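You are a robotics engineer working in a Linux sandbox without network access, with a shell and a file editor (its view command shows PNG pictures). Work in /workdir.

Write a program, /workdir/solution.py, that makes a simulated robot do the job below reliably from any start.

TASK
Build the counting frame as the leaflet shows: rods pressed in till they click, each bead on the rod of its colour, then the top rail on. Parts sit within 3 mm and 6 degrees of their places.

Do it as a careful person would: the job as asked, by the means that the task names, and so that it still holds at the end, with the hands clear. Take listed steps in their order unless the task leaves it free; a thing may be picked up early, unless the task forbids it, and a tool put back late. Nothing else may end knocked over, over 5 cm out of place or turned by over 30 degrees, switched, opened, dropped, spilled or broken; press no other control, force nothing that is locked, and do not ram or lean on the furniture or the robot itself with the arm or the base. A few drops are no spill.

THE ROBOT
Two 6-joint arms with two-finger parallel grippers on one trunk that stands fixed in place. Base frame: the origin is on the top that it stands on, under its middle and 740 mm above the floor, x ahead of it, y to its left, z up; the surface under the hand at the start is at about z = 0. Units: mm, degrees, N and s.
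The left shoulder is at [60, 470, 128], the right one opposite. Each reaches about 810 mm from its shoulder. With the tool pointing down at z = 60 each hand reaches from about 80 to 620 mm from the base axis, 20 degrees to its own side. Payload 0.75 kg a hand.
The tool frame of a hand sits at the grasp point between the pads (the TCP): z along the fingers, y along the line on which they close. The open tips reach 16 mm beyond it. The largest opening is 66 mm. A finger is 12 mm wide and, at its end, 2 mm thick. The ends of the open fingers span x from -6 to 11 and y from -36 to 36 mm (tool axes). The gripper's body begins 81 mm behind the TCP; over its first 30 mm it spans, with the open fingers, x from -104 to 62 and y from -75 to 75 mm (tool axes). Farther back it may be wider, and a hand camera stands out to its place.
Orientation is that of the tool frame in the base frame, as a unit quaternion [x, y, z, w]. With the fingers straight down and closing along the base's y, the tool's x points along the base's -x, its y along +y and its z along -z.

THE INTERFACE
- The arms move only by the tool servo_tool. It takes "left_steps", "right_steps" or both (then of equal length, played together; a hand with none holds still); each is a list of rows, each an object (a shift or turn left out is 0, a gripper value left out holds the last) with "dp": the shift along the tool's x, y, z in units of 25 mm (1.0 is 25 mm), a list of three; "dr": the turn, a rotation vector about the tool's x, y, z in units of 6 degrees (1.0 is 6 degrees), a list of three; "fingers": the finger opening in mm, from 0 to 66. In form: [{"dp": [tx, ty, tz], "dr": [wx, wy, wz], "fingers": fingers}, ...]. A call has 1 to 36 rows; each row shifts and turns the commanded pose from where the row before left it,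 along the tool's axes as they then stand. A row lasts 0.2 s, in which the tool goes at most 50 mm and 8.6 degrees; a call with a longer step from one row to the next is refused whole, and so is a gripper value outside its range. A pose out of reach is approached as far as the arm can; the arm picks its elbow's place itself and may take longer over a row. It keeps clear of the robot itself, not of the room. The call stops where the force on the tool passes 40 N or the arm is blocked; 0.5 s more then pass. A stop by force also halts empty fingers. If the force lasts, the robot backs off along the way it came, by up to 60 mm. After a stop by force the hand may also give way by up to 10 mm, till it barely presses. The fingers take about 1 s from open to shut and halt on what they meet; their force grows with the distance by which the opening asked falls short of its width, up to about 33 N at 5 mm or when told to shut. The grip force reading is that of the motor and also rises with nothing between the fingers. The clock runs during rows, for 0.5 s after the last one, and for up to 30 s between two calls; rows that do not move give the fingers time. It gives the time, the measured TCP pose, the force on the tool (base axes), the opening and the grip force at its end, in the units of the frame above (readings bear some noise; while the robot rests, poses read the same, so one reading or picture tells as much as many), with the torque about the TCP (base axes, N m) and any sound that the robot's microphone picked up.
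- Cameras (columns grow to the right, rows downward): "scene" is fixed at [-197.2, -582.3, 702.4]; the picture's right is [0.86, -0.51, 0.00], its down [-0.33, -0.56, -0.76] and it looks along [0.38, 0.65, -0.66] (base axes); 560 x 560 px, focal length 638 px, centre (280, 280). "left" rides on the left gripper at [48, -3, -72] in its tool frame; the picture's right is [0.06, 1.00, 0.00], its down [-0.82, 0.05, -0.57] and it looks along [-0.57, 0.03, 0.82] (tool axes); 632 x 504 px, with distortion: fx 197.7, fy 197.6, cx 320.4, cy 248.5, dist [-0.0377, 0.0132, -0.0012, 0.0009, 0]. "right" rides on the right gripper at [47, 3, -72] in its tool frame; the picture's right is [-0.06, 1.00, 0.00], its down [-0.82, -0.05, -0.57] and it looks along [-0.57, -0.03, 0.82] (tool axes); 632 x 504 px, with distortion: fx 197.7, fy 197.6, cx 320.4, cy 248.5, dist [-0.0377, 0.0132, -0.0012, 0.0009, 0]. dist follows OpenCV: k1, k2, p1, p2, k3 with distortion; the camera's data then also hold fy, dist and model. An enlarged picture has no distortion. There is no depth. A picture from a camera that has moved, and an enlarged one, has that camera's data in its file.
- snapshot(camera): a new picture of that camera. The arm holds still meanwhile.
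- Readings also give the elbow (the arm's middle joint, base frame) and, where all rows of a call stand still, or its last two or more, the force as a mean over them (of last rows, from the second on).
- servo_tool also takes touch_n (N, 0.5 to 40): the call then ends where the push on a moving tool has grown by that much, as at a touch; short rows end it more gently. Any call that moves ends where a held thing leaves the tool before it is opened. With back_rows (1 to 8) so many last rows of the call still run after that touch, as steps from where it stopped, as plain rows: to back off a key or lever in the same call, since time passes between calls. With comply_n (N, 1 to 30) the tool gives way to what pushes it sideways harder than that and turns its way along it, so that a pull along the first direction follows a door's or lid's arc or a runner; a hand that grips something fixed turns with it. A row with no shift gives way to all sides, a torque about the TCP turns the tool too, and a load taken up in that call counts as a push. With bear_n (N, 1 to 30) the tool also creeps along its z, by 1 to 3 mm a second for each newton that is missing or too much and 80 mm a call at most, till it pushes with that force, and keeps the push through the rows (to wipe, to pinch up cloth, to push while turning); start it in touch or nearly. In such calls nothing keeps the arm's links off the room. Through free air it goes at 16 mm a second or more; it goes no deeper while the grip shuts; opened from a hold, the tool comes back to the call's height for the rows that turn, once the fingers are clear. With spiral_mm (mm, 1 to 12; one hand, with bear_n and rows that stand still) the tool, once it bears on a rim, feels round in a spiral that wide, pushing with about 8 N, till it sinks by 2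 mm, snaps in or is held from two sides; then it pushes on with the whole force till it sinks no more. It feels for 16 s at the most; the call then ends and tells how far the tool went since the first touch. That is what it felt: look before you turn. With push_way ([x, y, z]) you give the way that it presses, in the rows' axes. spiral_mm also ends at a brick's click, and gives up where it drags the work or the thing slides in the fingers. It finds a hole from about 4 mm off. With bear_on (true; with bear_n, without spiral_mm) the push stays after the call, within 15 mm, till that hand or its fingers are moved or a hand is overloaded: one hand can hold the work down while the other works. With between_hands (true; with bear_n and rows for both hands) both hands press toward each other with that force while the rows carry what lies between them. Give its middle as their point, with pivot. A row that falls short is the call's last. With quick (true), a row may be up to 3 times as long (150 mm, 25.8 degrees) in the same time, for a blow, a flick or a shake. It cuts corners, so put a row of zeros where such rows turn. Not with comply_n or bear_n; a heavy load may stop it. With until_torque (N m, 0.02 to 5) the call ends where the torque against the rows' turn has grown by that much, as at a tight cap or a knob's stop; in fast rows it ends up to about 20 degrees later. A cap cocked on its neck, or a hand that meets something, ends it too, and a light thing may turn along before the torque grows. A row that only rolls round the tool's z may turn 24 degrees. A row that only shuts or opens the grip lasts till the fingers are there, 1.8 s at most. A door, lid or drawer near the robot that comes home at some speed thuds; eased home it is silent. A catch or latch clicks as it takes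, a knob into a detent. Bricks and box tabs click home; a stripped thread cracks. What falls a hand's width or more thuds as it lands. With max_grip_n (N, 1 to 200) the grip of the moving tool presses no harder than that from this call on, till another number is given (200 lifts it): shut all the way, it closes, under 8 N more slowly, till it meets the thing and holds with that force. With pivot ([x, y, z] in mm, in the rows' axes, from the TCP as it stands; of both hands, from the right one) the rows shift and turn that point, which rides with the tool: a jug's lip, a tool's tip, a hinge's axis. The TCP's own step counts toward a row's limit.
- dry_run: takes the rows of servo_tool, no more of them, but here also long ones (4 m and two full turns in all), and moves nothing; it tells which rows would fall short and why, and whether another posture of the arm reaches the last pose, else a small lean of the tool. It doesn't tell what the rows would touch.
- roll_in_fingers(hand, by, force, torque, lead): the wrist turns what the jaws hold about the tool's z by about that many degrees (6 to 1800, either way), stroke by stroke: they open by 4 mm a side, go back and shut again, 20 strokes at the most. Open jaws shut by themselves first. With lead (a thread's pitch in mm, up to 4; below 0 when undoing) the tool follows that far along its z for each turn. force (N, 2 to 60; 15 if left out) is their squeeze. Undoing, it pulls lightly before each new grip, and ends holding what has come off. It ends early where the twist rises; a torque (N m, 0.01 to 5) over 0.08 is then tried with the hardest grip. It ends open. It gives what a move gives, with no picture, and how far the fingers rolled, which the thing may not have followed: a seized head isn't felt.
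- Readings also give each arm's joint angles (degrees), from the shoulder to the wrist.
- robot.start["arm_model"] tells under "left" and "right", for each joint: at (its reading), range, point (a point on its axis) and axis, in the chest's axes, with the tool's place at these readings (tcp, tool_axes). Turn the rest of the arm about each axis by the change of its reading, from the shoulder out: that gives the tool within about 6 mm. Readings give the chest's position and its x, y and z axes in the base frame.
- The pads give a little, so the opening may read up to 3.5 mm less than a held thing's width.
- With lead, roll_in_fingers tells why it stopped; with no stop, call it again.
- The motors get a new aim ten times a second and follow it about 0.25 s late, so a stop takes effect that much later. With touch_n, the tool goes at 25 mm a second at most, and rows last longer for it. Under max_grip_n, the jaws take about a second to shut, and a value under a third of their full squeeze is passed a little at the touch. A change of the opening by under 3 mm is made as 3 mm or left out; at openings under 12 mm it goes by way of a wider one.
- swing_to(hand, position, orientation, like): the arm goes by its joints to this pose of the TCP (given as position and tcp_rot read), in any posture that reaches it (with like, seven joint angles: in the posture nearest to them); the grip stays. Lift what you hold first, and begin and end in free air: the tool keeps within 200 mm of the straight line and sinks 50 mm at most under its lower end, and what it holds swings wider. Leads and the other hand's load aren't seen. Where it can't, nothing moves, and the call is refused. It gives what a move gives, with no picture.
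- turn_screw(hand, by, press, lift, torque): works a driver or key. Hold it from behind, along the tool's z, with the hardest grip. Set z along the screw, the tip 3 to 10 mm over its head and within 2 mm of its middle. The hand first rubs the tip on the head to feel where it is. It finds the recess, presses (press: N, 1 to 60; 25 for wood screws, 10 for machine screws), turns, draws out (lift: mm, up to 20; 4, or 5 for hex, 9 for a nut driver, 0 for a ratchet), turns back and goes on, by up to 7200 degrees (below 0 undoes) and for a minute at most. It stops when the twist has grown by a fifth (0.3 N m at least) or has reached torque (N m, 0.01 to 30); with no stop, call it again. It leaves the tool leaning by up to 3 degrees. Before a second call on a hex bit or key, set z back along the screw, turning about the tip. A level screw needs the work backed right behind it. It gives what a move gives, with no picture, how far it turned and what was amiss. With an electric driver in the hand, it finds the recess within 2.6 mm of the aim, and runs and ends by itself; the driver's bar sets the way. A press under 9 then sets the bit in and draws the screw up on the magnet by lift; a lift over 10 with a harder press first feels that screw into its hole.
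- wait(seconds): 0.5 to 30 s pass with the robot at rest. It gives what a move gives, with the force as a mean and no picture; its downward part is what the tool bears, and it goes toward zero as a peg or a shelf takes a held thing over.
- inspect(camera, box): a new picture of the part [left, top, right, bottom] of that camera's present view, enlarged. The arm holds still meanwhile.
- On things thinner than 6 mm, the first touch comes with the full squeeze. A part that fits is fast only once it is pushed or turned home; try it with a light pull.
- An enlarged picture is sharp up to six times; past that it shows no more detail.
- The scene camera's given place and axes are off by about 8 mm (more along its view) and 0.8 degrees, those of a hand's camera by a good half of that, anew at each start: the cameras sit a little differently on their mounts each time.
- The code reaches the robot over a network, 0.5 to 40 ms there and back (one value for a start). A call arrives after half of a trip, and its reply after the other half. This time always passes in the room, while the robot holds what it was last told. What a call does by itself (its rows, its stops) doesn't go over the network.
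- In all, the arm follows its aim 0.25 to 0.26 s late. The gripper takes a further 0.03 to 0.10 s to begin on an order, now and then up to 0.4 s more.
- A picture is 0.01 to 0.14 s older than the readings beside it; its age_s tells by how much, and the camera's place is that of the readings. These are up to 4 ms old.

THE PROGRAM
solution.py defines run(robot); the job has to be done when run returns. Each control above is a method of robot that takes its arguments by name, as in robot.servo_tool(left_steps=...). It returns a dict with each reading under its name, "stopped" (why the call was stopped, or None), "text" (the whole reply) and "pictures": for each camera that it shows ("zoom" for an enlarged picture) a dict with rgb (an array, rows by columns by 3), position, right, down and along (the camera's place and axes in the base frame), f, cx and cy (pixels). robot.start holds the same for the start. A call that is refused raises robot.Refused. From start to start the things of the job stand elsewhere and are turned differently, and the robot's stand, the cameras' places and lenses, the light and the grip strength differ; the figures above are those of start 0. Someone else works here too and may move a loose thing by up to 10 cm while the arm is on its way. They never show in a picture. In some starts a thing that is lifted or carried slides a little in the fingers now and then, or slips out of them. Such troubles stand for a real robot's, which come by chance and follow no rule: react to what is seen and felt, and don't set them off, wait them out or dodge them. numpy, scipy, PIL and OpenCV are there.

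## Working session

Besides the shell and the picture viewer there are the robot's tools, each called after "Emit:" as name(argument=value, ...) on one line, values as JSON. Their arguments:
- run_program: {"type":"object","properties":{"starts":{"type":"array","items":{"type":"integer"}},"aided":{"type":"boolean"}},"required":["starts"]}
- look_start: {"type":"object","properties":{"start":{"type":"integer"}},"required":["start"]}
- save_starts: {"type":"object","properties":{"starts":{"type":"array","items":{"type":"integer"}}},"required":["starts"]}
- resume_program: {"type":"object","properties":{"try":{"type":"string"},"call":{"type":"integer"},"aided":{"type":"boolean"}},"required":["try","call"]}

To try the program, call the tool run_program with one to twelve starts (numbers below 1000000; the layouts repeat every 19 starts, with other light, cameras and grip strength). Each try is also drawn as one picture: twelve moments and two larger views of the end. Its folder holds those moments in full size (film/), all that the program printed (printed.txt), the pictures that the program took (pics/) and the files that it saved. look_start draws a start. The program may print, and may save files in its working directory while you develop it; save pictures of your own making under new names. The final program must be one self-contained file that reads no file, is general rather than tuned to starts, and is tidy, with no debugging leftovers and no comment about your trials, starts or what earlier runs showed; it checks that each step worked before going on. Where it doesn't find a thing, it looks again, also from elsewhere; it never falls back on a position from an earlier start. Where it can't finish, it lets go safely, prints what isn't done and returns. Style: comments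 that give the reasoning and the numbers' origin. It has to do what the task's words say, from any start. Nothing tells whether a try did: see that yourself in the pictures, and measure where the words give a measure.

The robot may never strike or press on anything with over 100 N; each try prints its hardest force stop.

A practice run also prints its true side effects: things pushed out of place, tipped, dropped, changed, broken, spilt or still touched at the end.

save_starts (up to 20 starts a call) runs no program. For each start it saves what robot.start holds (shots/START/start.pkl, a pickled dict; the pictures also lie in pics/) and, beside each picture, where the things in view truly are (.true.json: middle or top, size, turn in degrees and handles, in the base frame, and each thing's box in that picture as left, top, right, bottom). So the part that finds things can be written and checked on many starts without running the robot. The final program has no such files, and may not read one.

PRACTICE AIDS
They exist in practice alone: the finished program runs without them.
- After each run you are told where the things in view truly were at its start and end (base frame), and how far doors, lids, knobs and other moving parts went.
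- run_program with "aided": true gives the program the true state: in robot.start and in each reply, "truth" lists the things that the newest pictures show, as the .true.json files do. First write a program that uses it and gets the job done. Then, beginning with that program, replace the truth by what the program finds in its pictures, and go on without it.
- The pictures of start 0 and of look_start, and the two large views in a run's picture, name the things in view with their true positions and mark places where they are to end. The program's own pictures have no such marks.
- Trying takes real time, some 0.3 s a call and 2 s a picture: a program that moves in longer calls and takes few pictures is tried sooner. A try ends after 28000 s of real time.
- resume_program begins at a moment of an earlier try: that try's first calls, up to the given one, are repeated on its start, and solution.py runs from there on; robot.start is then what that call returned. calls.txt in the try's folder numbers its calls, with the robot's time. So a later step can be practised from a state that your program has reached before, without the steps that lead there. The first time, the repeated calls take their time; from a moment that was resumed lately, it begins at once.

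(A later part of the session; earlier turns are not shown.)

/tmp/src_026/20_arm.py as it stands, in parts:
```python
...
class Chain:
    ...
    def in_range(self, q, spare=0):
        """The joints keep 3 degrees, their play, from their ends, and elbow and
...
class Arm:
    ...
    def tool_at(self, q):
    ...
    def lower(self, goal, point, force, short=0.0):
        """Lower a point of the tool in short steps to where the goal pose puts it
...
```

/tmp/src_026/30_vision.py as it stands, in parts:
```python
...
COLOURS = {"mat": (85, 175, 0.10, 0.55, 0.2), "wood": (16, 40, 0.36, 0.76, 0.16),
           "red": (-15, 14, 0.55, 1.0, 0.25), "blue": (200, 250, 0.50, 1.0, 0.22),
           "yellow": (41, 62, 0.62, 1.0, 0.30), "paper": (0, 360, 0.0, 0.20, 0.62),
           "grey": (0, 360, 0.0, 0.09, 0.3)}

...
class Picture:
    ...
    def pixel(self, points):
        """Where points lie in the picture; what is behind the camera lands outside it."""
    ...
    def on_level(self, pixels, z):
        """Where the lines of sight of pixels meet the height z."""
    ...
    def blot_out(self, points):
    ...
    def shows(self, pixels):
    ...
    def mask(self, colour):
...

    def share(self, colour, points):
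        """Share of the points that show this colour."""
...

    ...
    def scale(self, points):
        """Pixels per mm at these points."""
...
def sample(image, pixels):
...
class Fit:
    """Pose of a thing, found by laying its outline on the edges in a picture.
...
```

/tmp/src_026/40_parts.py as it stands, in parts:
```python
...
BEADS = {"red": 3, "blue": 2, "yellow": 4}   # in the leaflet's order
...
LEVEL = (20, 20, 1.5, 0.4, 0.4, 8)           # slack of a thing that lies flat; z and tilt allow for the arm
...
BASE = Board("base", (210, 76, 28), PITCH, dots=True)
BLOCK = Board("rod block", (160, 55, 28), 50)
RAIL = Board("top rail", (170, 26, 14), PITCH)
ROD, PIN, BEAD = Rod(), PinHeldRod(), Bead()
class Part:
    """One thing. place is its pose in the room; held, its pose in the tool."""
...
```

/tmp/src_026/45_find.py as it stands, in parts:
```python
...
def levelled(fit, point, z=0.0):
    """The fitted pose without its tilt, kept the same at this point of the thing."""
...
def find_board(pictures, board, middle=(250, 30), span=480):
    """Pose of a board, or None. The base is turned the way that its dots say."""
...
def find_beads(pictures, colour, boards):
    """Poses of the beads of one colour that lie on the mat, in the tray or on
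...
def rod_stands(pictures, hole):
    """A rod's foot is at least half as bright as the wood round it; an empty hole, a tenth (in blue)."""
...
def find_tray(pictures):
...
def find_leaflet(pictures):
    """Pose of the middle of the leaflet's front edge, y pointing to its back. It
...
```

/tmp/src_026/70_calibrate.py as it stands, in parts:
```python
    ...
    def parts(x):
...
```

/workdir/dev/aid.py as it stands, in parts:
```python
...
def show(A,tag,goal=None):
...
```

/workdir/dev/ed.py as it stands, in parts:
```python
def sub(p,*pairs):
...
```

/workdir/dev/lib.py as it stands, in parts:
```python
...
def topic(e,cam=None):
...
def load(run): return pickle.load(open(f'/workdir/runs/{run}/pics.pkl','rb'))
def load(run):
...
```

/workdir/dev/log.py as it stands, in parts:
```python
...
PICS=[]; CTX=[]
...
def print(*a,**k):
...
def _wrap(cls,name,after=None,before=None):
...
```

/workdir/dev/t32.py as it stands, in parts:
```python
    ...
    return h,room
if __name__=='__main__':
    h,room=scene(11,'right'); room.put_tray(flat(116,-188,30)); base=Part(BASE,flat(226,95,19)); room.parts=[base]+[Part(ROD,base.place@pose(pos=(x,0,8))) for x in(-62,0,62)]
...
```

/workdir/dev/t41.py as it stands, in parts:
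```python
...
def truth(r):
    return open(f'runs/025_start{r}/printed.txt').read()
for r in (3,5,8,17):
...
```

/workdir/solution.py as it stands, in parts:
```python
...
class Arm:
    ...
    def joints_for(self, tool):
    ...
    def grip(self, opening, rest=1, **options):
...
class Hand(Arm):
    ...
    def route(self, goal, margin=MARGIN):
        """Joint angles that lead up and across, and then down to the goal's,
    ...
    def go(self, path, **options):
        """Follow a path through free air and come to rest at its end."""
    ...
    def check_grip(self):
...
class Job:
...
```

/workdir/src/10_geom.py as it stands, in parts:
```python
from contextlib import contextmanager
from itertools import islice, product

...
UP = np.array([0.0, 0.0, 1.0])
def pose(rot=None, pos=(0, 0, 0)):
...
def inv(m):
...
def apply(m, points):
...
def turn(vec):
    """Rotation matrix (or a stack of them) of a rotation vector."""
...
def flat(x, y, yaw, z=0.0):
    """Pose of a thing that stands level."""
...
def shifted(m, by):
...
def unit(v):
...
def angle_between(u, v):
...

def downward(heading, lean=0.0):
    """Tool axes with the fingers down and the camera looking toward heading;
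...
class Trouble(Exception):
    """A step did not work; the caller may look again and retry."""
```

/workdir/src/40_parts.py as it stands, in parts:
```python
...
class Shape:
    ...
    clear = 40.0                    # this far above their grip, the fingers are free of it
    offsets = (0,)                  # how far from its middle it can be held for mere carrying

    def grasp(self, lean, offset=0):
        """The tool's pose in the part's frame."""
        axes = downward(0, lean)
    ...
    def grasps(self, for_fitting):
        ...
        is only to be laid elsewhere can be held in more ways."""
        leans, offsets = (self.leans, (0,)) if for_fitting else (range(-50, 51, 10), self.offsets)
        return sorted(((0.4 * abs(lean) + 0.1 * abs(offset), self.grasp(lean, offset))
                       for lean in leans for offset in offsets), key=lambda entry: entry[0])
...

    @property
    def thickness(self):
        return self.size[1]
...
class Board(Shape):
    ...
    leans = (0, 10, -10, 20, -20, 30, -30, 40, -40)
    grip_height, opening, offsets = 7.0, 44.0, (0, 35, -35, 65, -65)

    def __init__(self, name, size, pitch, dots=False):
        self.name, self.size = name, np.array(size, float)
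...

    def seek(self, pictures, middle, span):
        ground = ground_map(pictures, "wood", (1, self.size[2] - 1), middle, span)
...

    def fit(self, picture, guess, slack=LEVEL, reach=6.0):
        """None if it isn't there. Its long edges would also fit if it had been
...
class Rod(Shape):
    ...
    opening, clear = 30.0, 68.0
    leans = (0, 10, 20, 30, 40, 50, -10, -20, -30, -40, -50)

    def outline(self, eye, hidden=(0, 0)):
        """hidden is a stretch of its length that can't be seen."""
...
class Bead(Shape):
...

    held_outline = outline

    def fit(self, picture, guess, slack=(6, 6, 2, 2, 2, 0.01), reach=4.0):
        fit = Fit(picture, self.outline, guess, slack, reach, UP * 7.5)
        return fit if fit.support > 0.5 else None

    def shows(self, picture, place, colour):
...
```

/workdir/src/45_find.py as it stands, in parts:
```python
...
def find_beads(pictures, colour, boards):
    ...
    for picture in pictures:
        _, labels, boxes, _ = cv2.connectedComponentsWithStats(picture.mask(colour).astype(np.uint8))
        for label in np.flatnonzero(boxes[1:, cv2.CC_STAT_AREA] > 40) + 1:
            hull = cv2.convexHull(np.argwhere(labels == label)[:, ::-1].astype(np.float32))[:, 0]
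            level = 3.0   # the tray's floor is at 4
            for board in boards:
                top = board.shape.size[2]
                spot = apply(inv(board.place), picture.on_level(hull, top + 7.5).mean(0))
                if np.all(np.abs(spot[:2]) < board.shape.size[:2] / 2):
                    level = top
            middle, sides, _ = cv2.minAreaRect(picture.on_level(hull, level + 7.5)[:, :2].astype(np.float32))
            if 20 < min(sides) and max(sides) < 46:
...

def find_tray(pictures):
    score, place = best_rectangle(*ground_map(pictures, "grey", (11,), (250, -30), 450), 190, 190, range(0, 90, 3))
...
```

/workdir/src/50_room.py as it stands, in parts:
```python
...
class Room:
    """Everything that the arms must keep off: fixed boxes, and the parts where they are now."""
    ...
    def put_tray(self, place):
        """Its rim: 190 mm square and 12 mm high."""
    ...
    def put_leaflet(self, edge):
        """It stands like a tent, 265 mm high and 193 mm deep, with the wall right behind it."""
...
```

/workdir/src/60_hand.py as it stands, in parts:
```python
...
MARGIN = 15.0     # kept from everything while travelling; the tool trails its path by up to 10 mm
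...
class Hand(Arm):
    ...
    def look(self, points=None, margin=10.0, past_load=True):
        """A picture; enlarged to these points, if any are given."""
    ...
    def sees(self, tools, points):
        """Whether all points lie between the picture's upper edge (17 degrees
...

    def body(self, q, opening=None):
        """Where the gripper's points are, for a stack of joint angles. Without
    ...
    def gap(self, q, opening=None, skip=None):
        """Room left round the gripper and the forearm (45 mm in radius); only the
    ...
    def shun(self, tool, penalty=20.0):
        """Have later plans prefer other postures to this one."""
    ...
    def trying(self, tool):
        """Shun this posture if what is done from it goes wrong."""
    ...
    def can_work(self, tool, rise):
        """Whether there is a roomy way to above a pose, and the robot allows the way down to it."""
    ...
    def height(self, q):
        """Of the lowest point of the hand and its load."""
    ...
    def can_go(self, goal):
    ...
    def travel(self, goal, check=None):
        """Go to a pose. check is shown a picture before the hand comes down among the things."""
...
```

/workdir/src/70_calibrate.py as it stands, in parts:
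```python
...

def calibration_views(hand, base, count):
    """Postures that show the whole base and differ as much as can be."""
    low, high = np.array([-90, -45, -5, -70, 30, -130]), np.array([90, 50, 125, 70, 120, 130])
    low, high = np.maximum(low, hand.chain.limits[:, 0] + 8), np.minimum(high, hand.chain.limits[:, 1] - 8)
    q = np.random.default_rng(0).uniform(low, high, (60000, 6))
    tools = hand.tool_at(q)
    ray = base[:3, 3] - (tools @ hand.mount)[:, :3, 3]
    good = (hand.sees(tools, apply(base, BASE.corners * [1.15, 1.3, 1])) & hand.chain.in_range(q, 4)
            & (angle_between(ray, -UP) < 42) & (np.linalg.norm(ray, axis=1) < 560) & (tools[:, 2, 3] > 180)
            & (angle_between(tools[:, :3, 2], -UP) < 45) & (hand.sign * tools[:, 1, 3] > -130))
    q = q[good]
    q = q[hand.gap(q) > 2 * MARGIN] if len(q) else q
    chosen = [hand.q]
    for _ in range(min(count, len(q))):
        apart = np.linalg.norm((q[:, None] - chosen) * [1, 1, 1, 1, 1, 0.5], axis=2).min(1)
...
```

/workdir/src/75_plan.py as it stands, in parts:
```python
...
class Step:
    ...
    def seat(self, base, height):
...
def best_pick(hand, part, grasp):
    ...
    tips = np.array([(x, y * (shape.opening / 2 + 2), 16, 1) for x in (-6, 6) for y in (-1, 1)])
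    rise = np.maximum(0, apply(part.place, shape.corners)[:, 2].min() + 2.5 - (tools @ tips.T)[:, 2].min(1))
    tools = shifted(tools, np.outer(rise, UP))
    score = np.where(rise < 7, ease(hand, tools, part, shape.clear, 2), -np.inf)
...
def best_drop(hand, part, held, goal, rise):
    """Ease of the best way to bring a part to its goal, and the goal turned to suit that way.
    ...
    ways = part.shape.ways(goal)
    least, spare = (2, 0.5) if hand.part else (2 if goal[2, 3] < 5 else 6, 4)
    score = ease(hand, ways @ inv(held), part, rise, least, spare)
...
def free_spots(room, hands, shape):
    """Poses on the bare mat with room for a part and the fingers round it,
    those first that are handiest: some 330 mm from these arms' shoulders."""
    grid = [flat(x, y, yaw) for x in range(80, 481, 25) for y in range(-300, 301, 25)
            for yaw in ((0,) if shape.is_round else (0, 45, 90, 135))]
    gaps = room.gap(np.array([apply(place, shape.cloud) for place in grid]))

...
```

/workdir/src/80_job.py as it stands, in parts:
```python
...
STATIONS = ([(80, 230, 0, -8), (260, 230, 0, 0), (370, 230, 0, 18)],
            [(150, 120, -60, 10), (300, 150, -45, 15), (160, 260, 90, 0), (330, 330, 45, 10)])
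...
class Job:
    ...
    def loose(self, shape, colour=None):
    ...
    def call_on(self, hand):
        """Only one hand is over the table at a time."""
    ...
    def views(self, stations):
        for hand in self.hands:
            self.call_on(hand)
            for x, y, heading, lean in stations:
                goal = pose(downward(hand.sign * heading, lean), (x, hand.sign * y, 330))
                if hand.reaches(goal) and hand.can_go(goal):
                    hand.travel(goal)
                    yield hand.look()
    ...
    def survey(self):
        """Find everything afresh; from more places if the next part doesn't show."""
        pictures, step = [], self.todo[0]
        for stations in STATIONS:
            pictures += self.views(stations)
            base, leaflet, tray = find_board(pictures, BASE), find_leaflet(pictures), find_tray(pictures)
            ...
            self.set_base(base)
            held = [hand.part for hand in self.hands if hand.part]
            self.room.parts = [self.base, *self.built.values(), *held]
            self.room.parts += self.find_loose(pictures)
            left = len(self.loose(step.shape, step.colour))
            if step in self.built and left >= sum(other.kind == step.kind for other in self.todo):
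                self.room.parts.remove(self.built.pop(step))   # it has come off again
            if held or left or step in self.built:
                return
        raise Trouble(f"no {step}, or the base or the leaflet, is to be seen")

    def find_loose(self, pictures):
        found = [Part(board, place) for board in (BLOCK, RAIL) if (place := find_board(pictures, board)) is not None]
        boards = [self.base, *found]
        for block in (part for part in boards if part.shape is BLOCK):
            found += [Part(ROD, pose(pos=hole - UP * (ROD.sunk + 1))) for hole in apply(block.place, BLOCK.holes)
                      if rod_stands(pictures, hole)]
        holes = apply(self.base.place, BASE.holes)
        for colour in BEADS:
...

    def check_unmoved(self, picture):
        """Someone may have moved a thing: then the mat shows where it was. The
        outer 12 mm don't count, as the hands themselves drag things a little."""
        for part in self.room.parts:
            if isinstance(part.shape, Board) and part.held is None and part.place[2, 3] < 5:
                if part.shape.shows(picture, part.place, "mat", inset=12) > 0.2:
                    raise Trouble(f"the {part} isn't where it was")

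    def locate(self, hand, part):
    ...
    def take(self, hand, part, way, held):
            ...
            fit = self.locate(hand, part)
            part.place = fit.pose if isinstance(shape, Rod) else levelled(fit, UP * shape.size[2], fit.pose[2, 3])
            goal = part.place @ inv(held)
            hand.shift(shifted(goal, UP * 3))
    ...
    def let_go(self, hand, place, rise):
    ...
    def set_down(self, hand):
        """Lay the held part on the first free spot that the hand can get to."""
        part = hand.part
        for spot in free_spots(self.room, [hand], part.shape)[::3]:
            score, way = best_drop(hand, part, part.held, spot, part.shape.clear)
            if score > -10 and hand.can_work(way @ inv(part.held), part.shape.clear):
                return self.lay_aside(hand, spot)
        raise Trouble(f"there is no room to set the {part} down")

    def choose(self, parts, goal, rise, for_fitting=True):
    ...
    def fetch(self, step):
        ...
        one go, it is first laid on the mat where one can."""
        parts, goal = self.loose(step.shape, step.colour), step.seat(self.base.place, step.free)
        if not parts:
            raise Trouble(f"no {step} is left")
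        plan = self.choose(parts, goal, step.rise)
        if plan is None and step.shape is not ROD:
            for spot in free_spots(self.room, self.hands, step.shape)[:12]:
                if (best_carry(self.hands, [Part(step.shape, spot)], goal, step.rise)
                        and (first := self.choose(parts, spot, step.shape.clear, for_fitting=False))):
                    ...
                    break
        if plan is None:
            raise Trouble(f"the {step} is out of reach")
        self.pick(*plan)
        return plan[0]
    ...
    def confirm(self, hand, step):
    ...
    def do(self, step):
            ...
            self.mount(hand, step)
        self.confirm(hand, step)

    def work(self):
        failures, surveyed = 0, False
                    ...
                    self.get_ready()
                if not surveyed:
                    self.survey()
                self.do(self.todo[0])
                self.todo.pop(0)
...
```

```bash
cd /workdir && export PYTHONPATH=dev:$PYTHONPATH && cat > dev/t42.py <<'EOF'
from lib import *
import time,re
COLOURS['rod']=(30,84,0.03,0.28,0.48)
def patches(picture, colour):
    """Outlines (pixels) of the patches of a colour."""
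    outlines = cv2.findContours(picture.mask(colour).astype(np.uint8), cv2.RETR_EXTERNAL, cv2.CHAIN_APPROX_NONE)[0]
    return [outline[:, 0] for outline in outlines if cv2.contourArea(outline) > 25]

def stray_lines(pictures, shape, colour, room):
    length, heights = shape.size.max(), np.arange(4, 130, 4.0)[:, None]
    ends, signs = [], []
    for picture in pictures:
        signs.append(-picture.mask("mat").astype(np.float32))
        for outline in patches(picture, colour):
            own = (outline - outline.mean(0)) @ np.linalg.svd(outline - outline.mean(0), full_matrices=False)[2].T
            if np.ptp(own[:, 1]) < 3 * shape.thickness * picture.scale(picture.on_level(outline * 1.0, 30)):
                cv2.fillPoly(signs[-1], [outline], 1)
                a, b = (picture.on_level(outline[end] * 1.0, heights) for end in (own[:, 0].argmin(), own[:, 0].argmax()))
                ends += [(a, b), (b, a)]
    found = []
    for a, b in ends:
        start, way = np.repeat(a, len(b), 0), (b[None] - a[:, None]).reshape(-1, 3)
        lines = start[:, None] + np.linspace(0.1, 0.9, 7)[:, None] * length * unit(way)[:, None]
        score = sum(sample(sign, picture.pixel(lines)).mean(1) for picture, sign in zip(pictures, signs))
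        score -= np.minimum(0.8, 3 * np.abs(np.linalg.norm(way, axis=1) / length - 1))
        score[(room.gap(lines) < 0) | (lines[..., 2].min(1) < 2)| (lines[..., 2].min(1) > 50)] = 0
        best = score.argmax()
        found.append((score[best], lines[best].mean(0), unit(way[best])))
    out=[]
    for score, middle, axis in sorted(found, key=lambda entry: -entry[0]):
        if score > 1 and all(np.linalg.norm(middle - other) > 20 for _, other, _ in out):
            out.append((score, middle, axis))
    return out
if __name__=='__main__':
  for r in (3,5,8,17):
    P=load(f'025_start{r}'); ps=[topic(e) for e in P[-6:]]
    room=Room(); base=Part(BASE,find_board(ps,BASE)); room.put_leaflet(find_leaflet(ps)); t=find_tray(ps)
    if t is not None: room.put_tray(t)
    room.parts=[base]+[Part(b,pl) for b in(BLOCK,RAIL) if (pl:=find_board(ps,b)) is not None]
    boards=list(room.parts)
    for blk in [p for p in boards if p.shape is BLOCK]:
        room.parts+=[Part(ROD,pose(pos=h-UP*21)) for h in apply(blk.place,BLOCK.holes) if rod_stands(ps,h)]
    for c in BEADS: room.parts+=[Part(BEAD,pl,c) for pl in find_beads(ps,c,boards)]
    print(r,[str(p) for p in room.parts])
    for c in ('rod','red','blue','yellow'):
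        t=time.time()
        for s,m,a in stray_lines(ps,ROD if c=='rod' else BEAD,c,room)[:6]: print('   ',c,round(s,1),m.round(),a)
        print('  t %.1f'%(time.time()-t))
EOF
python dev/t42.py; ls runs/025_start3; grep -h drop runs/025_start3/printed.txt | head -3
```

```text
3 ['base', 'rod block', 'top rail', 'rod', 'red bead', 'red bead', 'red bead', 'blue bead', 'blue bead', 'yellow bead', 'yellow bead']
    rod 1.2 [287. 140.  62.] [ 0.01  0.02 -1.  ]
    rod 1.1 [ 206. -199.   45.] [-0.08  0.75  0.66]
  t 0.3
    red 3.3 [ 244. -208.   20.] [0.62 0.79 0.  ]
    red 3.2 [168.  19.  44.] [-0.86 -0.51  0.  ]
    red 2.4 [ 211. -295.   26.] [-0.05  0.93  0.36]
    red 2.1 [176.  -7.  15.] [ 0.09  0.22 -0.97]
  t 0.3
    blue 2.5 [ 128. -269.   20.] [-0.99 -0.1   0.  ]
    blue 1.3 [283. -79.  20.] [-0.86  0.51  0.  ]
  t 0.1
    yellow 3.3 [341. -30.  22.] [-0.88  0.3   0.37]
    yellow 2.6 [ 204. -262.   24.] [ 0.09 -0.88 -0.47]
    yellow 2.2 [223. -55.  15.] [-0.49  0.83 -0.28]
    yellow 2.1 [210. -34.  12.] [ 0.45 -0.77  0.45]
    yellow 1.9 [ 214. -240.   22.] [ 0.54 -0.77 -0.35]
    yellow 1.2 [196. -19.  23.] [ 0.41 -0.03  0.91]
  t 0.2
5 ['base', 'rod block', 'top rail', 'rod', 'red bead', 'blue bead', 'blue bead', 'yellow bead', 'yellow bead', 'yellow bead']
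    rod 3.6 [333.  59.  42.] [ 0.33 -0.94  0.03]
    rod 2.4 [226.  94.   8.] [-0.9   0.44 -0.07]
    rod 1.9 [343.  37.  42.] [ 0.12 -0.9   0.42]
    rod 1.7 [361. 275.  72.] [-0.6  -0.23  0.77]
    rod 1.1 [359. 304.  44.] [ 0.28  0.93 -0.25]
  t 0.4
    red 4.0 [338. -62.   8.] [0.63 0.77 0.  ]
    red 2.4 [ 264. -187.   27.] [ 0.83 -0.12 -0.55]
    red 2.0 [253. -48.  16.] [ 0.7   0.   -0.71]
  t 0.2
    blue 2.6 [ 154. -250.   26.] [-0.93 -0.15  0.35]
    blue 1.5 [297. -53.  20.] [-0.71 -0.7   0.  ]
  t 0.1
    yellow 2.5 [ 239. -235.   20.] [0.58 0.81 0.  ]
    yellow 2.2 [209. -35.  32.] [-0.96  0.29  0.  ]
    yellow 1.8 [176.  29.  18.] [ 0.96  0.24 -0.13]
    yellow 1.7 [201. -83.  20.] [-0.97  0.24  0.  ]
    yellow 1.6 [ 253. -109.   20.] [-0.94 -0.25  0.24]
  t 0.2
8 ['base', 'rod block', 'top rail', 'rod', 'blue bead', 'blue bead', 'yellow bead']
    rod 2.1 [298. 332.  31.] [-0.78  0.42 -0.46]
    rod 1.8 [317. 318.  58.] [-0.4   0.42 -0.81]
    rod 1.6 [340. 237.  65.] [ 0.3   0.01 -0.95]
  t 0.3
    red 3.7 [ 303. -192.    8.] [ 0.09 -0.97  0.23]
    red 3.0 [ 148. -197.   12.] [ 0.6  -0.64 -0.48]
    red 2.2 [ 118. -206.   13.] [ 0.96 -0.21 -0.19]
  t 0.2
    blue 3.4 [ 210. -198.    4.] [0.98 0.22 0.  ]
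    blue 2.9 [ 204. -199.   24.] [-0.6   0.75  0.26]
    blue 2.6 [ 144. -295.    4.] [0.99 0.16 0.  ]
    blue 2.3 [ 141. -290.   28.] [ 0.71  0.52 -0.48]
  t 0.2
    yellow 4.0 [ 226. -147.   12.] [-0.9  -0.44  0.  ]
    yellow 3.9 [ 217. -258.    6.] [0.77 0.63 0.12]
    yellow 2.3 [ 198. -272.    9.] [0.9  0.43 0.07]
    yellow 2.2 [ 209. -113.   54.] [-0.81 -0.03  0.58]
    yellow 2.2 [205. -89.  20.] [-0.3  -0.95  0.  ]
    yellow 1.4 [318. -48.  25.] [ 0.46  0.01 -0.89]
  t 0.3
17 ['base', 'rod block', 'top rail', 'rod', 'red bead', 'red bead', 'red bead', 'blue bead', 'blue bead', 'yellow bead', 'yellow bead']
    rod 3.8 [262. 222.   6.] [ 0.99 -0.17 -0.03]
    rod 2.8 [305. 151.   6.] [ 0.75  0.66 -0.03]
    rod 1.1 [221. 229.   4.] [-0.99  0.15  0.  ]
  t 0.4
    red 4.0 [ 392. -172.   20.] [-0.93  0.36  0.  ]
    red 3.4 [ 180. -209.    4.] [ 0.94 -0.33  0.  ]
    red 3.0 [ 126. -205.   34.] [ 0.78 -0.22 -0.59]
    red 2.8 [ 176. -207.   27.] [-0.31  0.87  0.39]
  t 0.2
    blue 3.3 [ 243. -211.   20.] [0.6 0.8 0. ]
    blue 2.5 [ 133. -262.   20.] [-1.   -0.04  0.  ]
  t 0.2
    yellow 3.0 [ 231. -256.   22.] [0.24 0.96 0.11]
    yellow 3.0 [ 176. -260.   26.] [0.93 0.1  0.35]
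    yellow 1.6 [184. -34.  20.] [-0.68 -0.7   0.21]
    yellow 1.5 [ 134. -181.   20.] [0.63 0.31 0.71]
  t 0.2
calls.txt
film
film.png
log.txt
moves.pkl
pics
pics.pkl
printed.txt
solution.py
drop rod [256. 188.  36.]
drop rod [255. 169. 163.]
drop rod [288. 141. 179.]
```

```bash
cd /workdir && export PYTHONPATH=dev:$PYTHONPATH && python - <<'EOF'
from ed import sub
sub('src/30_vision.py',
'''           "grey": (0, 360, 0.0, 0.09, 0.3)}''','''           "grey": (0, 360, 0.0, 0.09, 0.3), "cream": (30, 84, 0.03, 0.28, 0.48)}''',
'''    def share(self, colour, points):''','''    def patches(self, colour):
        """The outlines, in pixels, of all but the smallest patches of a colour."""
        outlines, _ = cv2.findContours(self.mask(colour).astype(np.uint8), cv2.RETR_EXTERNAL, cv2.CHAIN_APPROX_NONE)
        return [outline[:, 0].astype(float) for outline in outlines if cv2.contourArea(outline) > 25]

    def share(self, colour, points):''')
sub('src/10_geom.py',
'''def downward(heading, lean=0.0):''','''def pointing(axis):
    """Axes with x along this one and y level."""
    side = unit(np.cross(UP, axis) + (0, 1e-6, 0))
    return np.array([axis, side, np.cross(axis, side)]).T


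def downward(heading, lean=0.0):''')
sub('src/40_parts.py',
'''    offsets = (0,)                  # how far from its middle it can be held for mere carrying
''','''    offsets = (0,)                  # how far from its middle it can be held for mere carrying
    steepest = 50                   # and how far the fingers may lean then
    rests = [np.eye(4)]             # its poses when it is laid down at the origin
''',
'''        leans, offsets = (self.leans, (0,)) if for_fitting else (range(-50, 51, 10), self.offsets)
''','''        leans, offsets = range(-self.steepest, self.steepest + 1, 10), self.offsets
        if for_fitting:
            leans, offsets = self.leans, (0,)
''',
'''    @property
    def thickness(self):''','''    def fit_askew(self, picture, middle, axis):
        """Of a part that lies anyhow, about this middle and with its length along this axis."""
        pivot, slack = UP * self.size[2] / 2, (8, 8, 8, 15, 15, 0.01 if self.is_round else 15)
        fits = [Fit(picture, self.outline, pose(axes, middle - axes @ pivot), slack, 8, pivot, axes.T @ axis * along)
                for axes in self.attitudes(axis) for along in (0, -8, 8)]
        fit = max(fits, key=lambda fit: fit.support - 0.03 * fit.stray)
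        return fit if fit.support > 0.6 else None

    @property
    def thickness(self):''',
'''    grip_height, opening, offsets = 7.0, 44.0, (0, 35, -35, 65, -65)
''','''    grip_height, opening, offsets = 7.0, 44.0, (0, 35, -35, 65, -65)
    tint, rests = "wood", [flat(0, 0, yaw) for yaw in range(0, 180, 45)]
''',
'''    def seek(self, pictures, middle, span):''','''    def attitudes(self, axis):
        return [pointing(axis)]

    def seek(self, pictures, middle, span):''',
'''    def fit(self, picture, guess, slack=LEVEL, reach=6.0):''','''    def has_left(self, picture, place):
        """Whether the mat shows where it was. The outer 12 mm don't count, as the
        hands themselves drag things a little."""
        return self.shows(picture, place, "mat", inset=12) > 0.2

    def fit(self, picture, guess, slack=LEVEL, reach=6.0):''',
'''    leans = (0, 10, 20, 30, 40, 50, -10, -20, -30, -40, -50)

''','''    leans = (0, 10, 20, 30, 40, 50, 60, -10, -20, -30, -40, -50, -60)   # from 50 on, they serve a lying rod too
    tint, steepest = "cream", 110
    rests = [np.eye(4)] + [flat(0, 0, yaw) @ pose(turn([0, 90, 0]), (-62, 0, 5)) for yaw in range(0, 360, 45)]

    def attitudes(self, axis):
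        return [pointing(way * axis) @ turn([0, 90, 0]) for way in (1, -1)]

''',
'''    held_outline = outline

''','''    held_outline = outline

    def attitudes(self, axis):
        return [np.eye(3)] + [turn(turn(UP * heading)[0] * tilt) for tilt in (35, 75) for heading in range(0, 360, 60)]

''')
sub('src/45_find.py',
'''        _, labels, boxes, _ = cv2.connectedComponentsWithStats(picture.mask(colour).astype(np.uint8))
        for label in np.flatnonzero(boxes[1:, cv2.CC_STAT_AREA] > 40) + 1:
            hull = cv2.convexHull(np.argwhere(labels == label)[:, ::-1].astype(np.float32))[:, 0]
            level = 3.0''','''        for patch in picture.patches(colour):
            level = 3.0''',
'''picture.on_level(hull, top + 7.5)''','''picture.on_level(patch, top + 7.5)''',
'''picture.on_level(hull, level + 7.5)''','''picture.on_level(patch, level + 7.5)''',
'''def find_tray(pictures):''','''def find_strays(pictures, shape, colour, room):
    """Middles and axes, the likeliest first, of parts that may lie askew, as after a
    fall. The ends of a patch give two lines of sight; of all ways to lay the
    part between them, the one counts that the other pictures bear out best."""
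    length, heights = shape.size.max(), np.arange(4, 130, 4.0)[:, None]
    signs, ends, strays = [], [], []
    for picture in pictures:
        for part in room.parts:
            if part.shape.name == shape.name and part.colour == colour:
                picture.blot_out(apply(part.place, shape.corners))
        signs.append(-picture.mask("mat").astype(np.float32))
        for patch in picture.patches(colour or shape.tint):
            along, across = np.linalg.svd(patch - patch.mean(0), full_matrices=False)[2] @ patch.T
            if np.ptp(across) < 3 * shape.thickness * picture.scale(picture.on_level(patch, 30)):
                cv2.fillPoly(signs[-1], [patch.astype(np.int32)], 1)
                ends += permutations(picture.on_level(patch[end], heights) for end in (along.argmin(), along.argmax()))
    for first, last in ends:
        ways = (last - first[:, None]).reshape(-1, 3)
        lines = np.repeat(first, len(last), 0)[:, None] + np.linspace(0.1, 0.9, 7)[:, None] * length * unit(ways)[:, None]
        votes = sum(sample(sign, picture.pixel(lines)).mean(1) for picture, sign in zip(pictures, signs))
        # A patch of another length may be half hidden or two parts, so that weighs less than one picture.
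        votes -= np.minimum(0.8, 3 * np.abs(np.linalg.norm(ways, axis=1) / length - 1))
        lowest = lines[..., 2].min(1)
        votes[(room.gap(lines) < 0) | (lowest < 2) | (lowest > 50)] = 0
        best = votes.argmax()
        strays.append((votes[best], lines[best].mean(0), unit(ways[best])))
    return [(middle, axis) for votes, middle, axis in sorted(strays, key=lambda stray: -stray[0]) if votes > 1]


def find_tray(pictures):''')
sub('src/10_geom.py','islice, product','islice, permutations, product')
sub('src/70_calibrate.py',
'''def calibration_views(hand, base, count):
    """Postures that show the whole base and differ as much as can be."""
    low, high = np.array([-90, -45, -5, -70, 30, -130]), np.array([90, 50, 125, 70, 120, 130])
    low, high = np.maximum(low, hand.chain.limits[:, 0] + 8), np.minimum(high, hand.chain.limits[:, 1] - 8)
    q = np.random.default_rng(0).uniform(low, high, (60000, 6))
    tools = hand.tool_at(q)
    ray = base[:3, 3] - (tools @ hand.mount)[:, :3, 3]
    good = (hand.sees(tools, apply(base, BASE.corners * [1.15, 1.3, 1])) & hand.chain.in_range(q, 4)
            & (angle_between(ray, -UP) < 42) & (np.linalg.norm(ray, axis=1) < 560) & (tools[:, 2, 3] > 180)
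            & (angle_between(tools[:, :3, 2], -UP) < 45) & (hand.sign * tools[:, 1, 3] > -130))
    q = q[good]
    q = q[hand.gap(q) > 2 * MARGIN] if len(q) else q
    chosen = [hand.q]
''','''def calibration_views(hand, base, count):
    """Postures that show the whole base and differ as much as can be."""
    q, chosen = hand.viewpoints(apply(base, BASE.corners * [1.15, 1.3, 1])), [hand.q]
''')
sub('src/60_hand.py',
'''    def body(self, q, opening=None):''','''    def viewpoints(self, points):
        """Roomy postures, drawn at random, from which the camera looks down on all these points."""
        low, high = np.array([-90, -45, -5, -70, 30, -130]), np.array([90, 50, 125, 70, 120, 130])
        low, high = np.maximum(low, self.chain.limits[:, 0] + 8), np.minimum(high, self.chain.limits[:, 1] - 8)
        q = np.random.default_rng(0).uniform(low, high, (60000, 6))
        tools = self.tool_at(q)
        ray = points.mean(0) - (tools @ self.mount)[:, :3, 3]
        q = q[self.sees(tools, points) & self.chain.in_range(q, 4) & (angle_between(ray, -UP) < 42)
              & (np.linalg.norm(ray, axis=1) < 550) & (angle_between(tools[:, :3, 2], -UP) < 45)
              & (tools[:, 2, 3] > 180) & (self.sign * tools[:, 1, 3] > -130)]
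        return q[self.gap(q) > 2 * MARGIN] if len(q) else q

    def body(self, q, opening=None):''')
sub('src/75_plan.py',
'''    grid = [flat(x, y, yaw) for x in range(80, 481, 25) for y in range(-300, 301, 25)
            for yaw in ((0,) if shape.is_round else (0, 45, 90, 135))]
''','''    grid = [flat(x, y, 0) @ rest for x in range(80, 481, 25) for y in range(-300, 301, 25) for rest in shape.rests]
''',
'''    rise = np.maximum(0, apply(part.place, shape.corners)[:, 2].min() + 2.5 - (tools @ tips.T)[:, 2].min(1))
''','''    floor = max(0.0, apply(part.place, shape.corners)[:, 2].min())
    rise = np.maximum(0, floor + 2.5 - (tools @ tips.T)[:, 2].min(1))
''',
'''(2 if goal[2, 3] < 5 else 6, 4)''','''(2 if goal[2, 3] < 6 else 6, 4)''')
sub('src/80_job.py',
'''        """Find everything afresh; from more places if the next part doesn't show."""
        pictures, step = [], self.todo[0]
        for stations in STATIONS:
''','''        """Find everything afresh. If parts for the next step are lacking, look
        from more places, and then for any that lie askew."""
        pictures, step = [], self.todo[0]
        held = [hand.part for hand in self.hands if hand.part]
        for stations in STATIONS:
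''',
'''            held = [hand.part for hand in self.hands if hand.part]
            self.room.parts = [self.base, *self.built.values(), *held]
            self.room.parts += self.find_loose(pictures)
            left = len(self.loose(step.shape, step.colour))
            if step in self.built and left >= sum(other.kind == step.kind for other in self.todo):
                self.room.parts.remove(self.built.pop(step))   # it has come off again
            if held or left or step in self.built:
                return
        raise Trouble(f"no {step}, or the base or the leaflet, is to be seen")

    def find_loose(self, pictures):
        found = [Part(board, place) for board in (BLOCK, RAIL) if (place := find_board(pictures, board)) is not None]
        boards = [self.base, *found]
        for block in (part for part in boards if part.shape is BLOCK):
            found += [Part(ROD, pose(pos=hole - UP * (ROD.sunk + 1))) for hole in apply(block.place, BLOCK.holes)
                      if rod_stands(pictures, hole)]
''','''            self.room.parts = [self.base, *self.built.values(), *held, *self.find_loose(pictures)]
            if held or not self.lacks(step):
                break
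        else:
            if base is None or leaflet is None:
                raise Trouble("the base or the leaflet isn't to be seen")
            self.add_strays(pictures, step)
        if step in self.built and not self.lacks(step):
            self.room.parts.remove(self.built.pop(step))   # it has come off again

    def lacks(self, step):
        return len(self.loose(*step.kind)) < sum(other.kind == step.kind for other in self.todo)

    def find_loose(self, pictures):
        places = {board: find_board(pictures, board) for board in (BLOCK, RAIL)}
        for block in self.loose(BLOCK):   # it may just be hidden
            if places[BLOCK] is None and not any(BLOCK.has_left(picture, block.place) for picture in pictures):
                places[BLOCK] = block.place
        found = [Part(board, place) for board, place in places.items() if place is not None]
        boards = [self.base, *found]
        if places[BLOCK] is not None:
            found += [Part(ROD, pose(pos=hole - UP * (ROD.sunk + 1))) for hole in apply(places[BLOCK], BLOCK.holes)
                      if rod_stands(pictures, hole)]
''',
'''    def check_unmoved(self, picture):
        """Someone may have moved a thing: then the mat shows where it was. The
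        outer 12 mm don't count, as the hands themselves drag things a little."""
        for part in self.room.parts:
            if isinstance(part.shape, Board) and part.held is None and part.place[2, 3] < 5:
                if part.shape.shows(picture, part.place, "mat", inset=12) > 0.2:
                    raise Trouble(f"the {part} isn't where it was")
''','''    def close_look(self, points):
        """A picture from where these points look largest, or None."""
        options = []
        for hand in self.hands:
            tools = hand.tool_at(hand.viewpoints(points))
            sights = unit(points - (tools @ hand.mount)[:, None, :3, 3])
            options += [(size, hand, tool) for size, tool in zip(sights.var(1).sum(1), tools)]
        for _, hand, tool in sorted(options, key=lambda option: -option[0])[:5]:
            self.call_on(hand)
            if hand.can_go(tool):
                hand.travel(tool)
                return hand.look(points, margin=25)
        return None

    def add_strays(self, pictures, step):
        """Take a close look at the four likeliest places, until no part is lacking."""
        shape, tried = step.shape, []
        for middle, axis in find_strays(pictures, shape, step.colour, self.room):
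            if len(tried) == 4 or not self.lacks(step):
                break
            if any(np.linalg.norm(middle - other) < 15 for other in tried) or self.room.gap(middle[None, None])[0] < 0:
                continue
            tried.append(middle)
            picture = self.close_look(middle + np.outer([-0.5, 0.5], axis) * shape.size.max())
            if picture and (fit := shape.fit_askew(picture, middle, axis)):
                middle = apply(fit.pose, [UP * shape.size[2] / 2])
                if self.room.gap(middle[None])[0] > 0:
                    self.room.parts.append(Part(shape, fit.pose, step.colour))

    def check_unmoved(self, picture):
        """Someone may have moved a thing."""
        for part in self.room.parts:
            if isinstance(part.shape, Board) and part.held is None and part.shape.has_left(picture, part.place):
                raise Trouble(f"the {part} isn't where it was")
''',
'''            part.place = fit.pose if isinstance(shape, Rod) else levelled(fit, UP * shape.size[2], fit.pose[2, 3])
''','''            askew = isinstance(shape, Rod) or angle_between(fit.pose[:3, 2], UP) > 6
            part.place = fit.pose if askew else levelled(fit, UP * shape.size[2], fit.pose[2, 3])
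''',
'''        """Lay the held part on the first free spot that the hand can get to."""
        part = hand.part
        for spot in free_spots(self.room, [hand], part.shape)[::3]:
            score, way = best_drop(hand, part, part.held, spot, part.shape.clear)
            if score > -10 and hand.can_work(way @ inv(part.held), part.shape.clear):
                return self.lay_aside(hand, spot)
        raise Trouble(f"there is no room to set the {part} down")
''','''        """Lay the held part on a free spot. A hand that gets to none hasn't left
        the place that it took the part from, and lowers it there."""
        part = hand.part
        options = (best_drop(hand, part, part.held, spot, part.shape.clear)
                   for spot in free_spots(self.room, [hand], part.shape)[::5])
        for way in islice((way for score, way in options if score > -10), 8):
            if hand.can_work(way @ inv(part.held), part.shape.clear):
                return self.lay_aside(hand, way)
        if hand.lower(shifted(hand.tool, -UP * hand.height(hand.q)), part.held[:3, 3], 5) > 3 and hand.pressing < 5:
            raise Trouble(f"there is no room to set the {part} down")
        hand.shun(hand.tool)
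        self.let_go(hand, hand.tool @ part.held, part.shape.clear)
''',
'''        parts, goal = self.loose(step.shape, step.colour), step.seat(self.base.place, step.free)
        if not parts:
            raise Trouble(f"no {step} is left")
''','''        parts, goal = self.loose(*step.kind), step.seat(self.base.place, step.free)
        if not parts:
            raise Trouble(f"no {step} is to be found")
''',
'''        if plan is None and step.shape is not ROD:
            for spot in free_spots(self.room, self.hands, step.shape)[:12]:
''','''        if plan is None:
            for spot in free_spots(self.room, self.hands, step.shape)[:12 + 2 * len(step.shape.rests)]:
''',
'''        self.confirm(hand, step)

    def work''','''        with hand.trying(shifted(hand.tool, -UP * step.rise)):
            self.confirm(hand, step)

    def work''',
'''                if not surveyed:
                    self.survey()
''','''                for hand in self.hands:
                    if hand.part and failures > 1:   # it may go better with another grip
                        self.set_down(hand)
                if not surveyed:
                    self.survey()
''')
EOF
./mk.sh; cat dev/t34.py; python dev/t11.py
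```

```text
# regression of the survey finders on recorded pictures
from lib import *
import os,time,itertools
from multiprocessing import Pool
def one(run):
    P=load(run); out=[]
    for tag,g in itertools.groupby(enumerate(P),lambda x:x[1]['tag']):
        g=list(g)
        if tag=='survey':
            ps=[topic(e) for _,e in g]; t=time.time(); r=[]
            for b in(BASE,BLOCK,RAIL):
                s=b.seek(ps,(250,30),480)[0]; f=find_board(ps,b); r.append('%.2f '%s+('-' if f is None else '%.0f,%.0f,%.0f'%(f[0,3],f[1,3],yaw_of(f)%(360 if b is BASE else 180))))
            for fn in(find_tray,find_leaflet):
                f=fn(ps); r.append('-' if f is None else '%.0f,%.0f,%.0f'%(f[0,3],f[1,3],yaw_of(f)))
            out.append(f'{run} {g[0][0]} '+' | '.join(r)+' t%.0f'%(time.time()-t))
            if len(out)>=int(os.environ.get('N',2)): break
    return out
if __name__=='__main__':
    cv2.setNumThreads(1)
    runs=[os.path.basename(r) for a in sys.argv[1:] for r in sorted(glob.glob(f'runs/{a}*'))]
    for o in Pool(2).imap(one,runs): print('\n'.join(o))
0 [137.  50.] l0 l0 l0 r0 r0 r10 r0 r0 r10 r10 r10 r10 l0 t 2.0
1 [257.  55.] l0 l0 l0 r0 r0 r10 r10 r10 r30 l30 relay0(r0,-0) r20 l0 t 2.8
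2 [410.  34.] l0 l10 l10 r10 r10 r10 l30 r30 relay0(r0,0) relay0(r0,-0) relay0(r0,-0) relay0(r0,0) l20 t 3.8
3 [227.  34.] l0 l0 l0 r0 r0 r10 r0 r0 r0 r0 r10 r10 l0 t 1.7
4 [190.  25.] l0 l0 l0 r0 r0 r20 r0 r0 r10 r10 r10 r10 l20 t 2.0
5 [244.   7.] l0 l0 l0 r10 r10 r10 r0 r0 r0 r0 r10 r10 l0 t 2.2
6 [251.  26.] l0 l0 l0 r0 r0 r10 r0 r0 r10 r10 r10 r10 l30 t 2.4
7 [161. 103.] l0 l0 l0 r0 r0 r10 r10 r10 r30 l10 l20 r30 l0 t 2.4
8 [274.  33.] l0 l0 l0 r10 r10 r30 r0 r0 r0 r0 r10 r10 l0 t 1.7
9 [271.  66.] l0 l0 l0 r20 r20 r20 r30 r30 r10 r10 r10 r10 l0 t 2.0
10 [211.  94.] l0 l0 l0 l10 l20 r30 r10 r10 r0 r0 r10 r10 l40 t 2.6
11 [215.  94.] l0 l0 l0 r10 r10 r10 l10 r30 r30 l0 l20 l30 l10 t 2.5
12 [224. 177.] l0 l0 l0 l0 l10 r20 l0 l10 l30 l10 l20 relay0(r20,4) l0 t 3.4
13 [335.  45.] l10 l0 l0 r30 r30 r20 r30 r30 r10 r10 r10 r10 l0 t 1.8
14 [227.  32.] l0 l0 l0 r10 r10 relay0(r40,7) r0 r0 r30 r0 r10 r10 l0 t 2.4
15 [288.  64.] l0 l0 l0 r30 r30 r30 r10 r10 r0 r0 r10 r10 l0 t 2.0
16 [199. 250.] l0 l0 l0 l20 relay0(r0,0) relay0(r0,-0) l30 l30 relay0(r0,-0) l20 l30 relay0(r0,0) l0 t 3.1
17 [252. -12.] l0 l0 l10 r10 r10 r10 r0 r0 r0 r0 r10 r10 l0 t 1.9
18 [269.  71.] l0 l0 l0 l10 l30 r30 l10 r10 r0 r0 r0 r10 l0 t 2.8
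```

```bash
cd /workdir && cat > dev/inject.py <<'EOF'

# ---- dev: drop some parts on the way (practice only)
_rng=None; _done=set()
_aim=Job.aim
def aim(self,hand,step):
    global _rng
    if _rng is None: _rng=np.random.default_rng(int(abs(hand.robot.start['left_position'][0]*10)))
    k=12-len(self.todo)+1
    if k in DROPS and k not in _done:
        _done.add(k); part=hand.part
        _,way=best_drop(hand,part,part.held,step.seat(self.base.place,step.free),step.rise)
        R=hand.route(hand.joints_for(shifted(way@inv(part.held),UP*step.rise)))
        if R is not None:
            path=np.vstack(R); hand.go(path[:max(1,int(len(path)*_rng.uniform(0.15,0.9)))])
        print('DROP',part,(hand.tool@part.held)[:3,3].round())
        hand.grip(part.shape.thickness+6,rest=3); hand.check_grip()
    return _aim(self,hand,step)
Job.aim=aim
def _fa(self,f,pic,middle,axis):
    PICS[-1].update(shape=self.name,fit=f.pose if f else pose(pos=middle))
    print(f'   [{len(PICS)-1}] askew {self.name}',middle.round(),axis,f and (round(f.support,2),apply(f.pose,UP*self.size[2]/2).round(1),f.pose[:3,2]))
_wrap(Shape,'fit_askew',_fa); _wrap(Job,'close_look')
EOF
(cat src/*.py dev/log.py; echo "DROPS={0,1,2}"; cat dev/inject.py; echo "
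_ls=leaflet_steps
def leaflet_steps(): return _ls()
_work=Job.work
def work(self):
    do=self.do
    def do2(step):
        if step.shape is BEAD: raise KeyboardInterrupt
        do(step)
    self.do=do2
    try: _work(self)
    except KeyboardInterrupt: pass
Job.work=work") > solution.py; python -m pyflakes solution.py | head
```

```text
python3.13: No module named pyflakes
```

Emit:
run_program(starts=[3,5,17])

```text
start 3: the program ran to its end; ended at 637 s after 585 calls; force stops 0; side effects: none; picture: runs/030_start3/film.png
truly, at the start (base frame, mm): counting frame base middle [227.0, 34.0, 14.0], turned -3.0 degrees; top rail middle [115.0, 267.0, 7.0], turned 68.0 degrees; bead middle [205.0, -182.0, 12.0], turned -129.0 degrees; bead middle [167.0, -224.0, 12.0], turned -129.0 degrees; bead middle [133.0, -268.0, 12.0], turned -129.0 degrees; bead middle [248.0, -214.0, 12.0], turned -129.0 degrees; bead middle [218.0, -261.0, 12.0], turned -129.0 degrees; bead middle [176.0, -306.0, 12.0], turned -129.0 degrees; bead middle [298.0, -254.0, 12.0], turned -129.0 degrees; bead middle [259.0, -301.0, 12.0], turned -129.0 degrees; bead middle [223.0, -342.0, 12.0], turned -129.0 degrees; rod middle [246.0, 288.0, 69.0], turned -81.0 degrees; rod middle [254.0, 238.0, 69.0], turned -81.0 degrees; rod middle [261.0, 189.0, 69.0], turned -81.0 degrees; leaflet middle [495.0, -69.0, 133.0], turned -95.0 degrees; rod block middle [254.0, 238.0, 14.0], turned -81.0 degrees
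truly, at the end (base frame, mm): counting frame base middle [227.0, 34.0, 14.0], turned -3.0 degrees; top rail middle [115.0, 267.0, 7.0], turned 68.0 degrees; bead middle [205.0, -182.0, 12.0], turned -129.0 degrees; bead middle [167.0, -224.0, 12.0], turned -129.0 degrees; bead middle [133.0, -268.0, 12.0], turned -129.0 degrees; bead middle [248.0, -214.0, 12.0], turned -129.0 degrees; bead middle [218.0, -261.0, 12.0], turned -129.0 degrees; bead middle [176.0, -306.0, 12.0], turned -129.0 degrees; bead middle [298.0, -254.0, 12.0], turned -129.0 degrees; bead middle [259.0, -301.0, 12.0], turned -129.0 degrees; bead middle [223.0, -342.0, 12.0], turned -129.0 degrees; rod middle [289.0, 30.0, 70.0], turned 8.0 degrees; rod middle [227.0, 34.0, 70.0], turned -125.0 degrees; rod middle [165.0, 37.0, 70.0], turned -90.0 degrees; rod block middle [253.0, 240.0, 14.0], turned -81.0 degrees; bead tray middle [214.0, -261.0, 6.0], turned -129.0 degrees
DROP rod [235. 135. 156.]
Looking again: the rod slipped out of the fingers.
DROP rod [252. 133. 165.]
Looking again: the rod slipped out of the fingers.
DROP rod [283.  29. 152.]
Looking again: the rod slipped out of the fingers.
Not done: red bead at the red dot, red bead at the red dot, red bead at the red dot, blue bead at the blue dot, blue bead at the blue dot, yellow bead at the yellow dot, yellow bead at the yellow dot, yellow bead at the yellow dot, yellow bead at the yellow dot, top rail.

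start 5: the program ran to its end; ended at 1233 s after 1035 calls; force stops 0; side effects: none; picture: runs/030_start5/film.png
truly, at the start (base frame, mm): counting frame base middle [244.0, 7.0, 14.0], turned -163.0 degrees; top rail middle [316.0, 139.0, 7.0], turned -162.0 degrees; bead middle [206.0, -164.0, 12.0], turned -124.0 degrees; bead middle [172.0, -209.0, 12.0], turned -124.0 degrees; bead middle [142.0, -255.0, 12.0], turned -124.0 degrees; bead middle [252.0, -192.0, 12.0], turned -124.0 degrees; bead middle [225.0, -241.0, 12.0], turned -124.0 degrees; bead middle [187.0, -290.0, 12.0], turned -124.0 degrees; bead middle [304.0, -227.0, 12.0], turned -124.0 degrees; bead middle [270.0, -277.0, 12.0], turned -124.0 degrees; bead middle [238.0, -322.0, 12.0], turned -124.0 degrees; rod middle [391.0, 347.0, 69.0], turned -120.0 degrees; rod middle [366.0, 304.0, 69.0], turned -120.0 degrees; rod middle [341.0, 261.0, 69.0], turned -120.0 degrees; bead tray middle [221.0, -242.0, 6.0], turned -124.0 degrees; leaflet middle [617.0, 59.0, 133.0], turned -88.0 degrees
truly, at the end (base frame, mm): counting frame base middle [244.0, 8.0, 14.0], turned -163.0 degrees; top rail middle [316.0, 139.0, 7.0], turned -162.0 degrees; bead middle [206.0, -164.0, 12.0], turned -124.0 degrees; bead middle [172.0, -209.0, 12.0], turned -124.0 degrees; bead middle [142.0, -255.0, 12.0], turned -124.0 degrees; bead middle [252.0, -192.0, 12.0], turned -124.0 degrees; bead middle [225.0, -241.0, 12.0], turned -124.0 degrees; bead middle [187.0, -290.0, 12.0], turned -124.0 degrees; bead middle [304.0, -227.0, 12.0], turned -124.0 degrees; bead middle [270.0, -277.0, 12.0], turned -124.0 degrees; bead middle [238.0, -322.0, 12.0], turned -124.0 degrees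; rod middle [304.0, 26.0, 70.0], turned 136.0 degrees; rod middle [230.0, 17.0, 33.0], turned -6.0 degrees; rod middle [244.0, 8.0, 70.0], turned -6.0 degrees; rod block middle [364.0, 305.0, 14.0], turned -120.0 degrees; bead tray middle [221.0, -242.0, 6.0], turned -124.0 degrees
DROP rod [316.  31. 152.]
Looking again: the rod slipped out of the fingers.
DROP rod [357. 155. 163.]
Looking again: the rod slipped out of the fingers.
Looking again: the base isn't where it was.
Looking again: the rod isn't where it was.
DROP rod [136.  18. 114.]
Looking again: the rod slipped out of the fingers.
Looking again: the rod at the yellow dot is out of reach.
Looking again: the rod at the yellow dot is out of reach.
Looking again: the rod at the yellow dot is out of reach.
Not done: rod at the yellow dot, red bead at the red dot, red bead at the red dot, red bead at the red dot, blue bead at the blue dot, blue bead at the blue dot, yellow bead at the yellow dot, yellow bead at the yellow dot, yellow bead at the yellow dot, yellow bead at the yellow dot, top rail.

start 17: the program ran to its end; ended at 469 s after 471 calls; force stops 0; side effects: none; picture: runs/030_start17/film.png
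truly, at the start (base frame, mm): counting frame base middle [252.0, -12.0, 14.0], turned -128.0 degrees; top rail middle [126.0, 239.0, 7.0], turned 73.0 degrees; bead middle [129.0, -199.0, 12.0], turned -99.0 degrees; bead middle [118.0, -254.0, 12.0], turned -99.0 degrees; bead middle [110.0, -309.0, 12.0], turned -99.0 degrees; bead middle [182.0, -205.0, 12.0], turned -99.0 degrees; bead middle [180.0, -261.0, 12.0], turned -99.0 degrees; bead middle [166.0, -321.0, 12.0], turned -99.0 degrees; bead middle [245.0, -215.0, 12.0], turned -99.0 degrees; bead middle [235.0, -274.0, 12.0], turned -99.0 degrees; bead middle [225.0, -329.0, 12.0], turned -99.0 degrees; rod middle [332.0, 253.0, 69.0], turned -50.0 degrees; rod middle [365.0, 215.0, 69.0], turned -50.0 degrees; rod middle [397.0, 177.0, 69.0], turned -50.0 degrees; rod block middle [365.0, 215.0, 14.0], turned -50.0 degrees; leaflet middle [592.0, 75.0, 133.0], turned -98.0 degrees
truly, at the end (base frame, mm): counting frame base middle [252.0, -12.0, 14.0], turned -128.0 degrees; top rail middle [126.0, 239.0, 7.0], turned 73.0 degrees; bead middle [129.0, -199.0, 12.0], turned -99.0 degrees; bead middle [118.0, -254.0, 12.0], turned -99.0 degrees; bead middle [110.0, -309.0, 12.0], turned -99.0 degrees; bead middle [182.0, -205.0, 12.0], turned -99.0 degrees; bead middle [180.0, -261.0, 12.0], turned -99.0 degrees; bead middle [166.0, -321.0, 12.0], turned -99.0 degrees; bead middle [245.0, -215.0, 12.0], turned -99.0 degrees; bead middle [235.0, -274.0, 12.0], turned -99.0 degrees; bead middle [225.0, -329.0, 12.0], turned -99.0 degrees; rod middle [350.0, 270.0, 79.0], turned 5.0 degrees; rod middle [290.0, 37.0, 70.0], turned -73.0 degrees; rod middle [408.0, 182.0, 80.0], turned 29.0 degrees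; bead tray middle [176.0, -263.0, 6.0], turned -99.0 degrees; rod block middle [364.0, 216.0, 14.0], turned -50.0 degrees
DROP rod [396. 175. 119.]
Looking again: the rod slipped out of the fingers.
Looking again: the rod isn't where it was.
DROP rod [331. 251. 152.]
Looking again: the rod slipped out of the fingers.
Looking again: the rod isn't where it was.
Looking again: the rod isn't where it was.
Looking again: the rod isn't where it was.
Looking again: the rod isn't where it was.
Not done: rod at the blue dot, rod at the yellow dot, red bead at the red dot, red bead at the red dot, red bead at the red dot, blue bead at the blue dot, blue bead at the blue dot, yellow bead at the yellow dot, yellow bead at the yellow dot, yellow bead at the yellow dot, yellow bead at the yellow dot, top rail.
```

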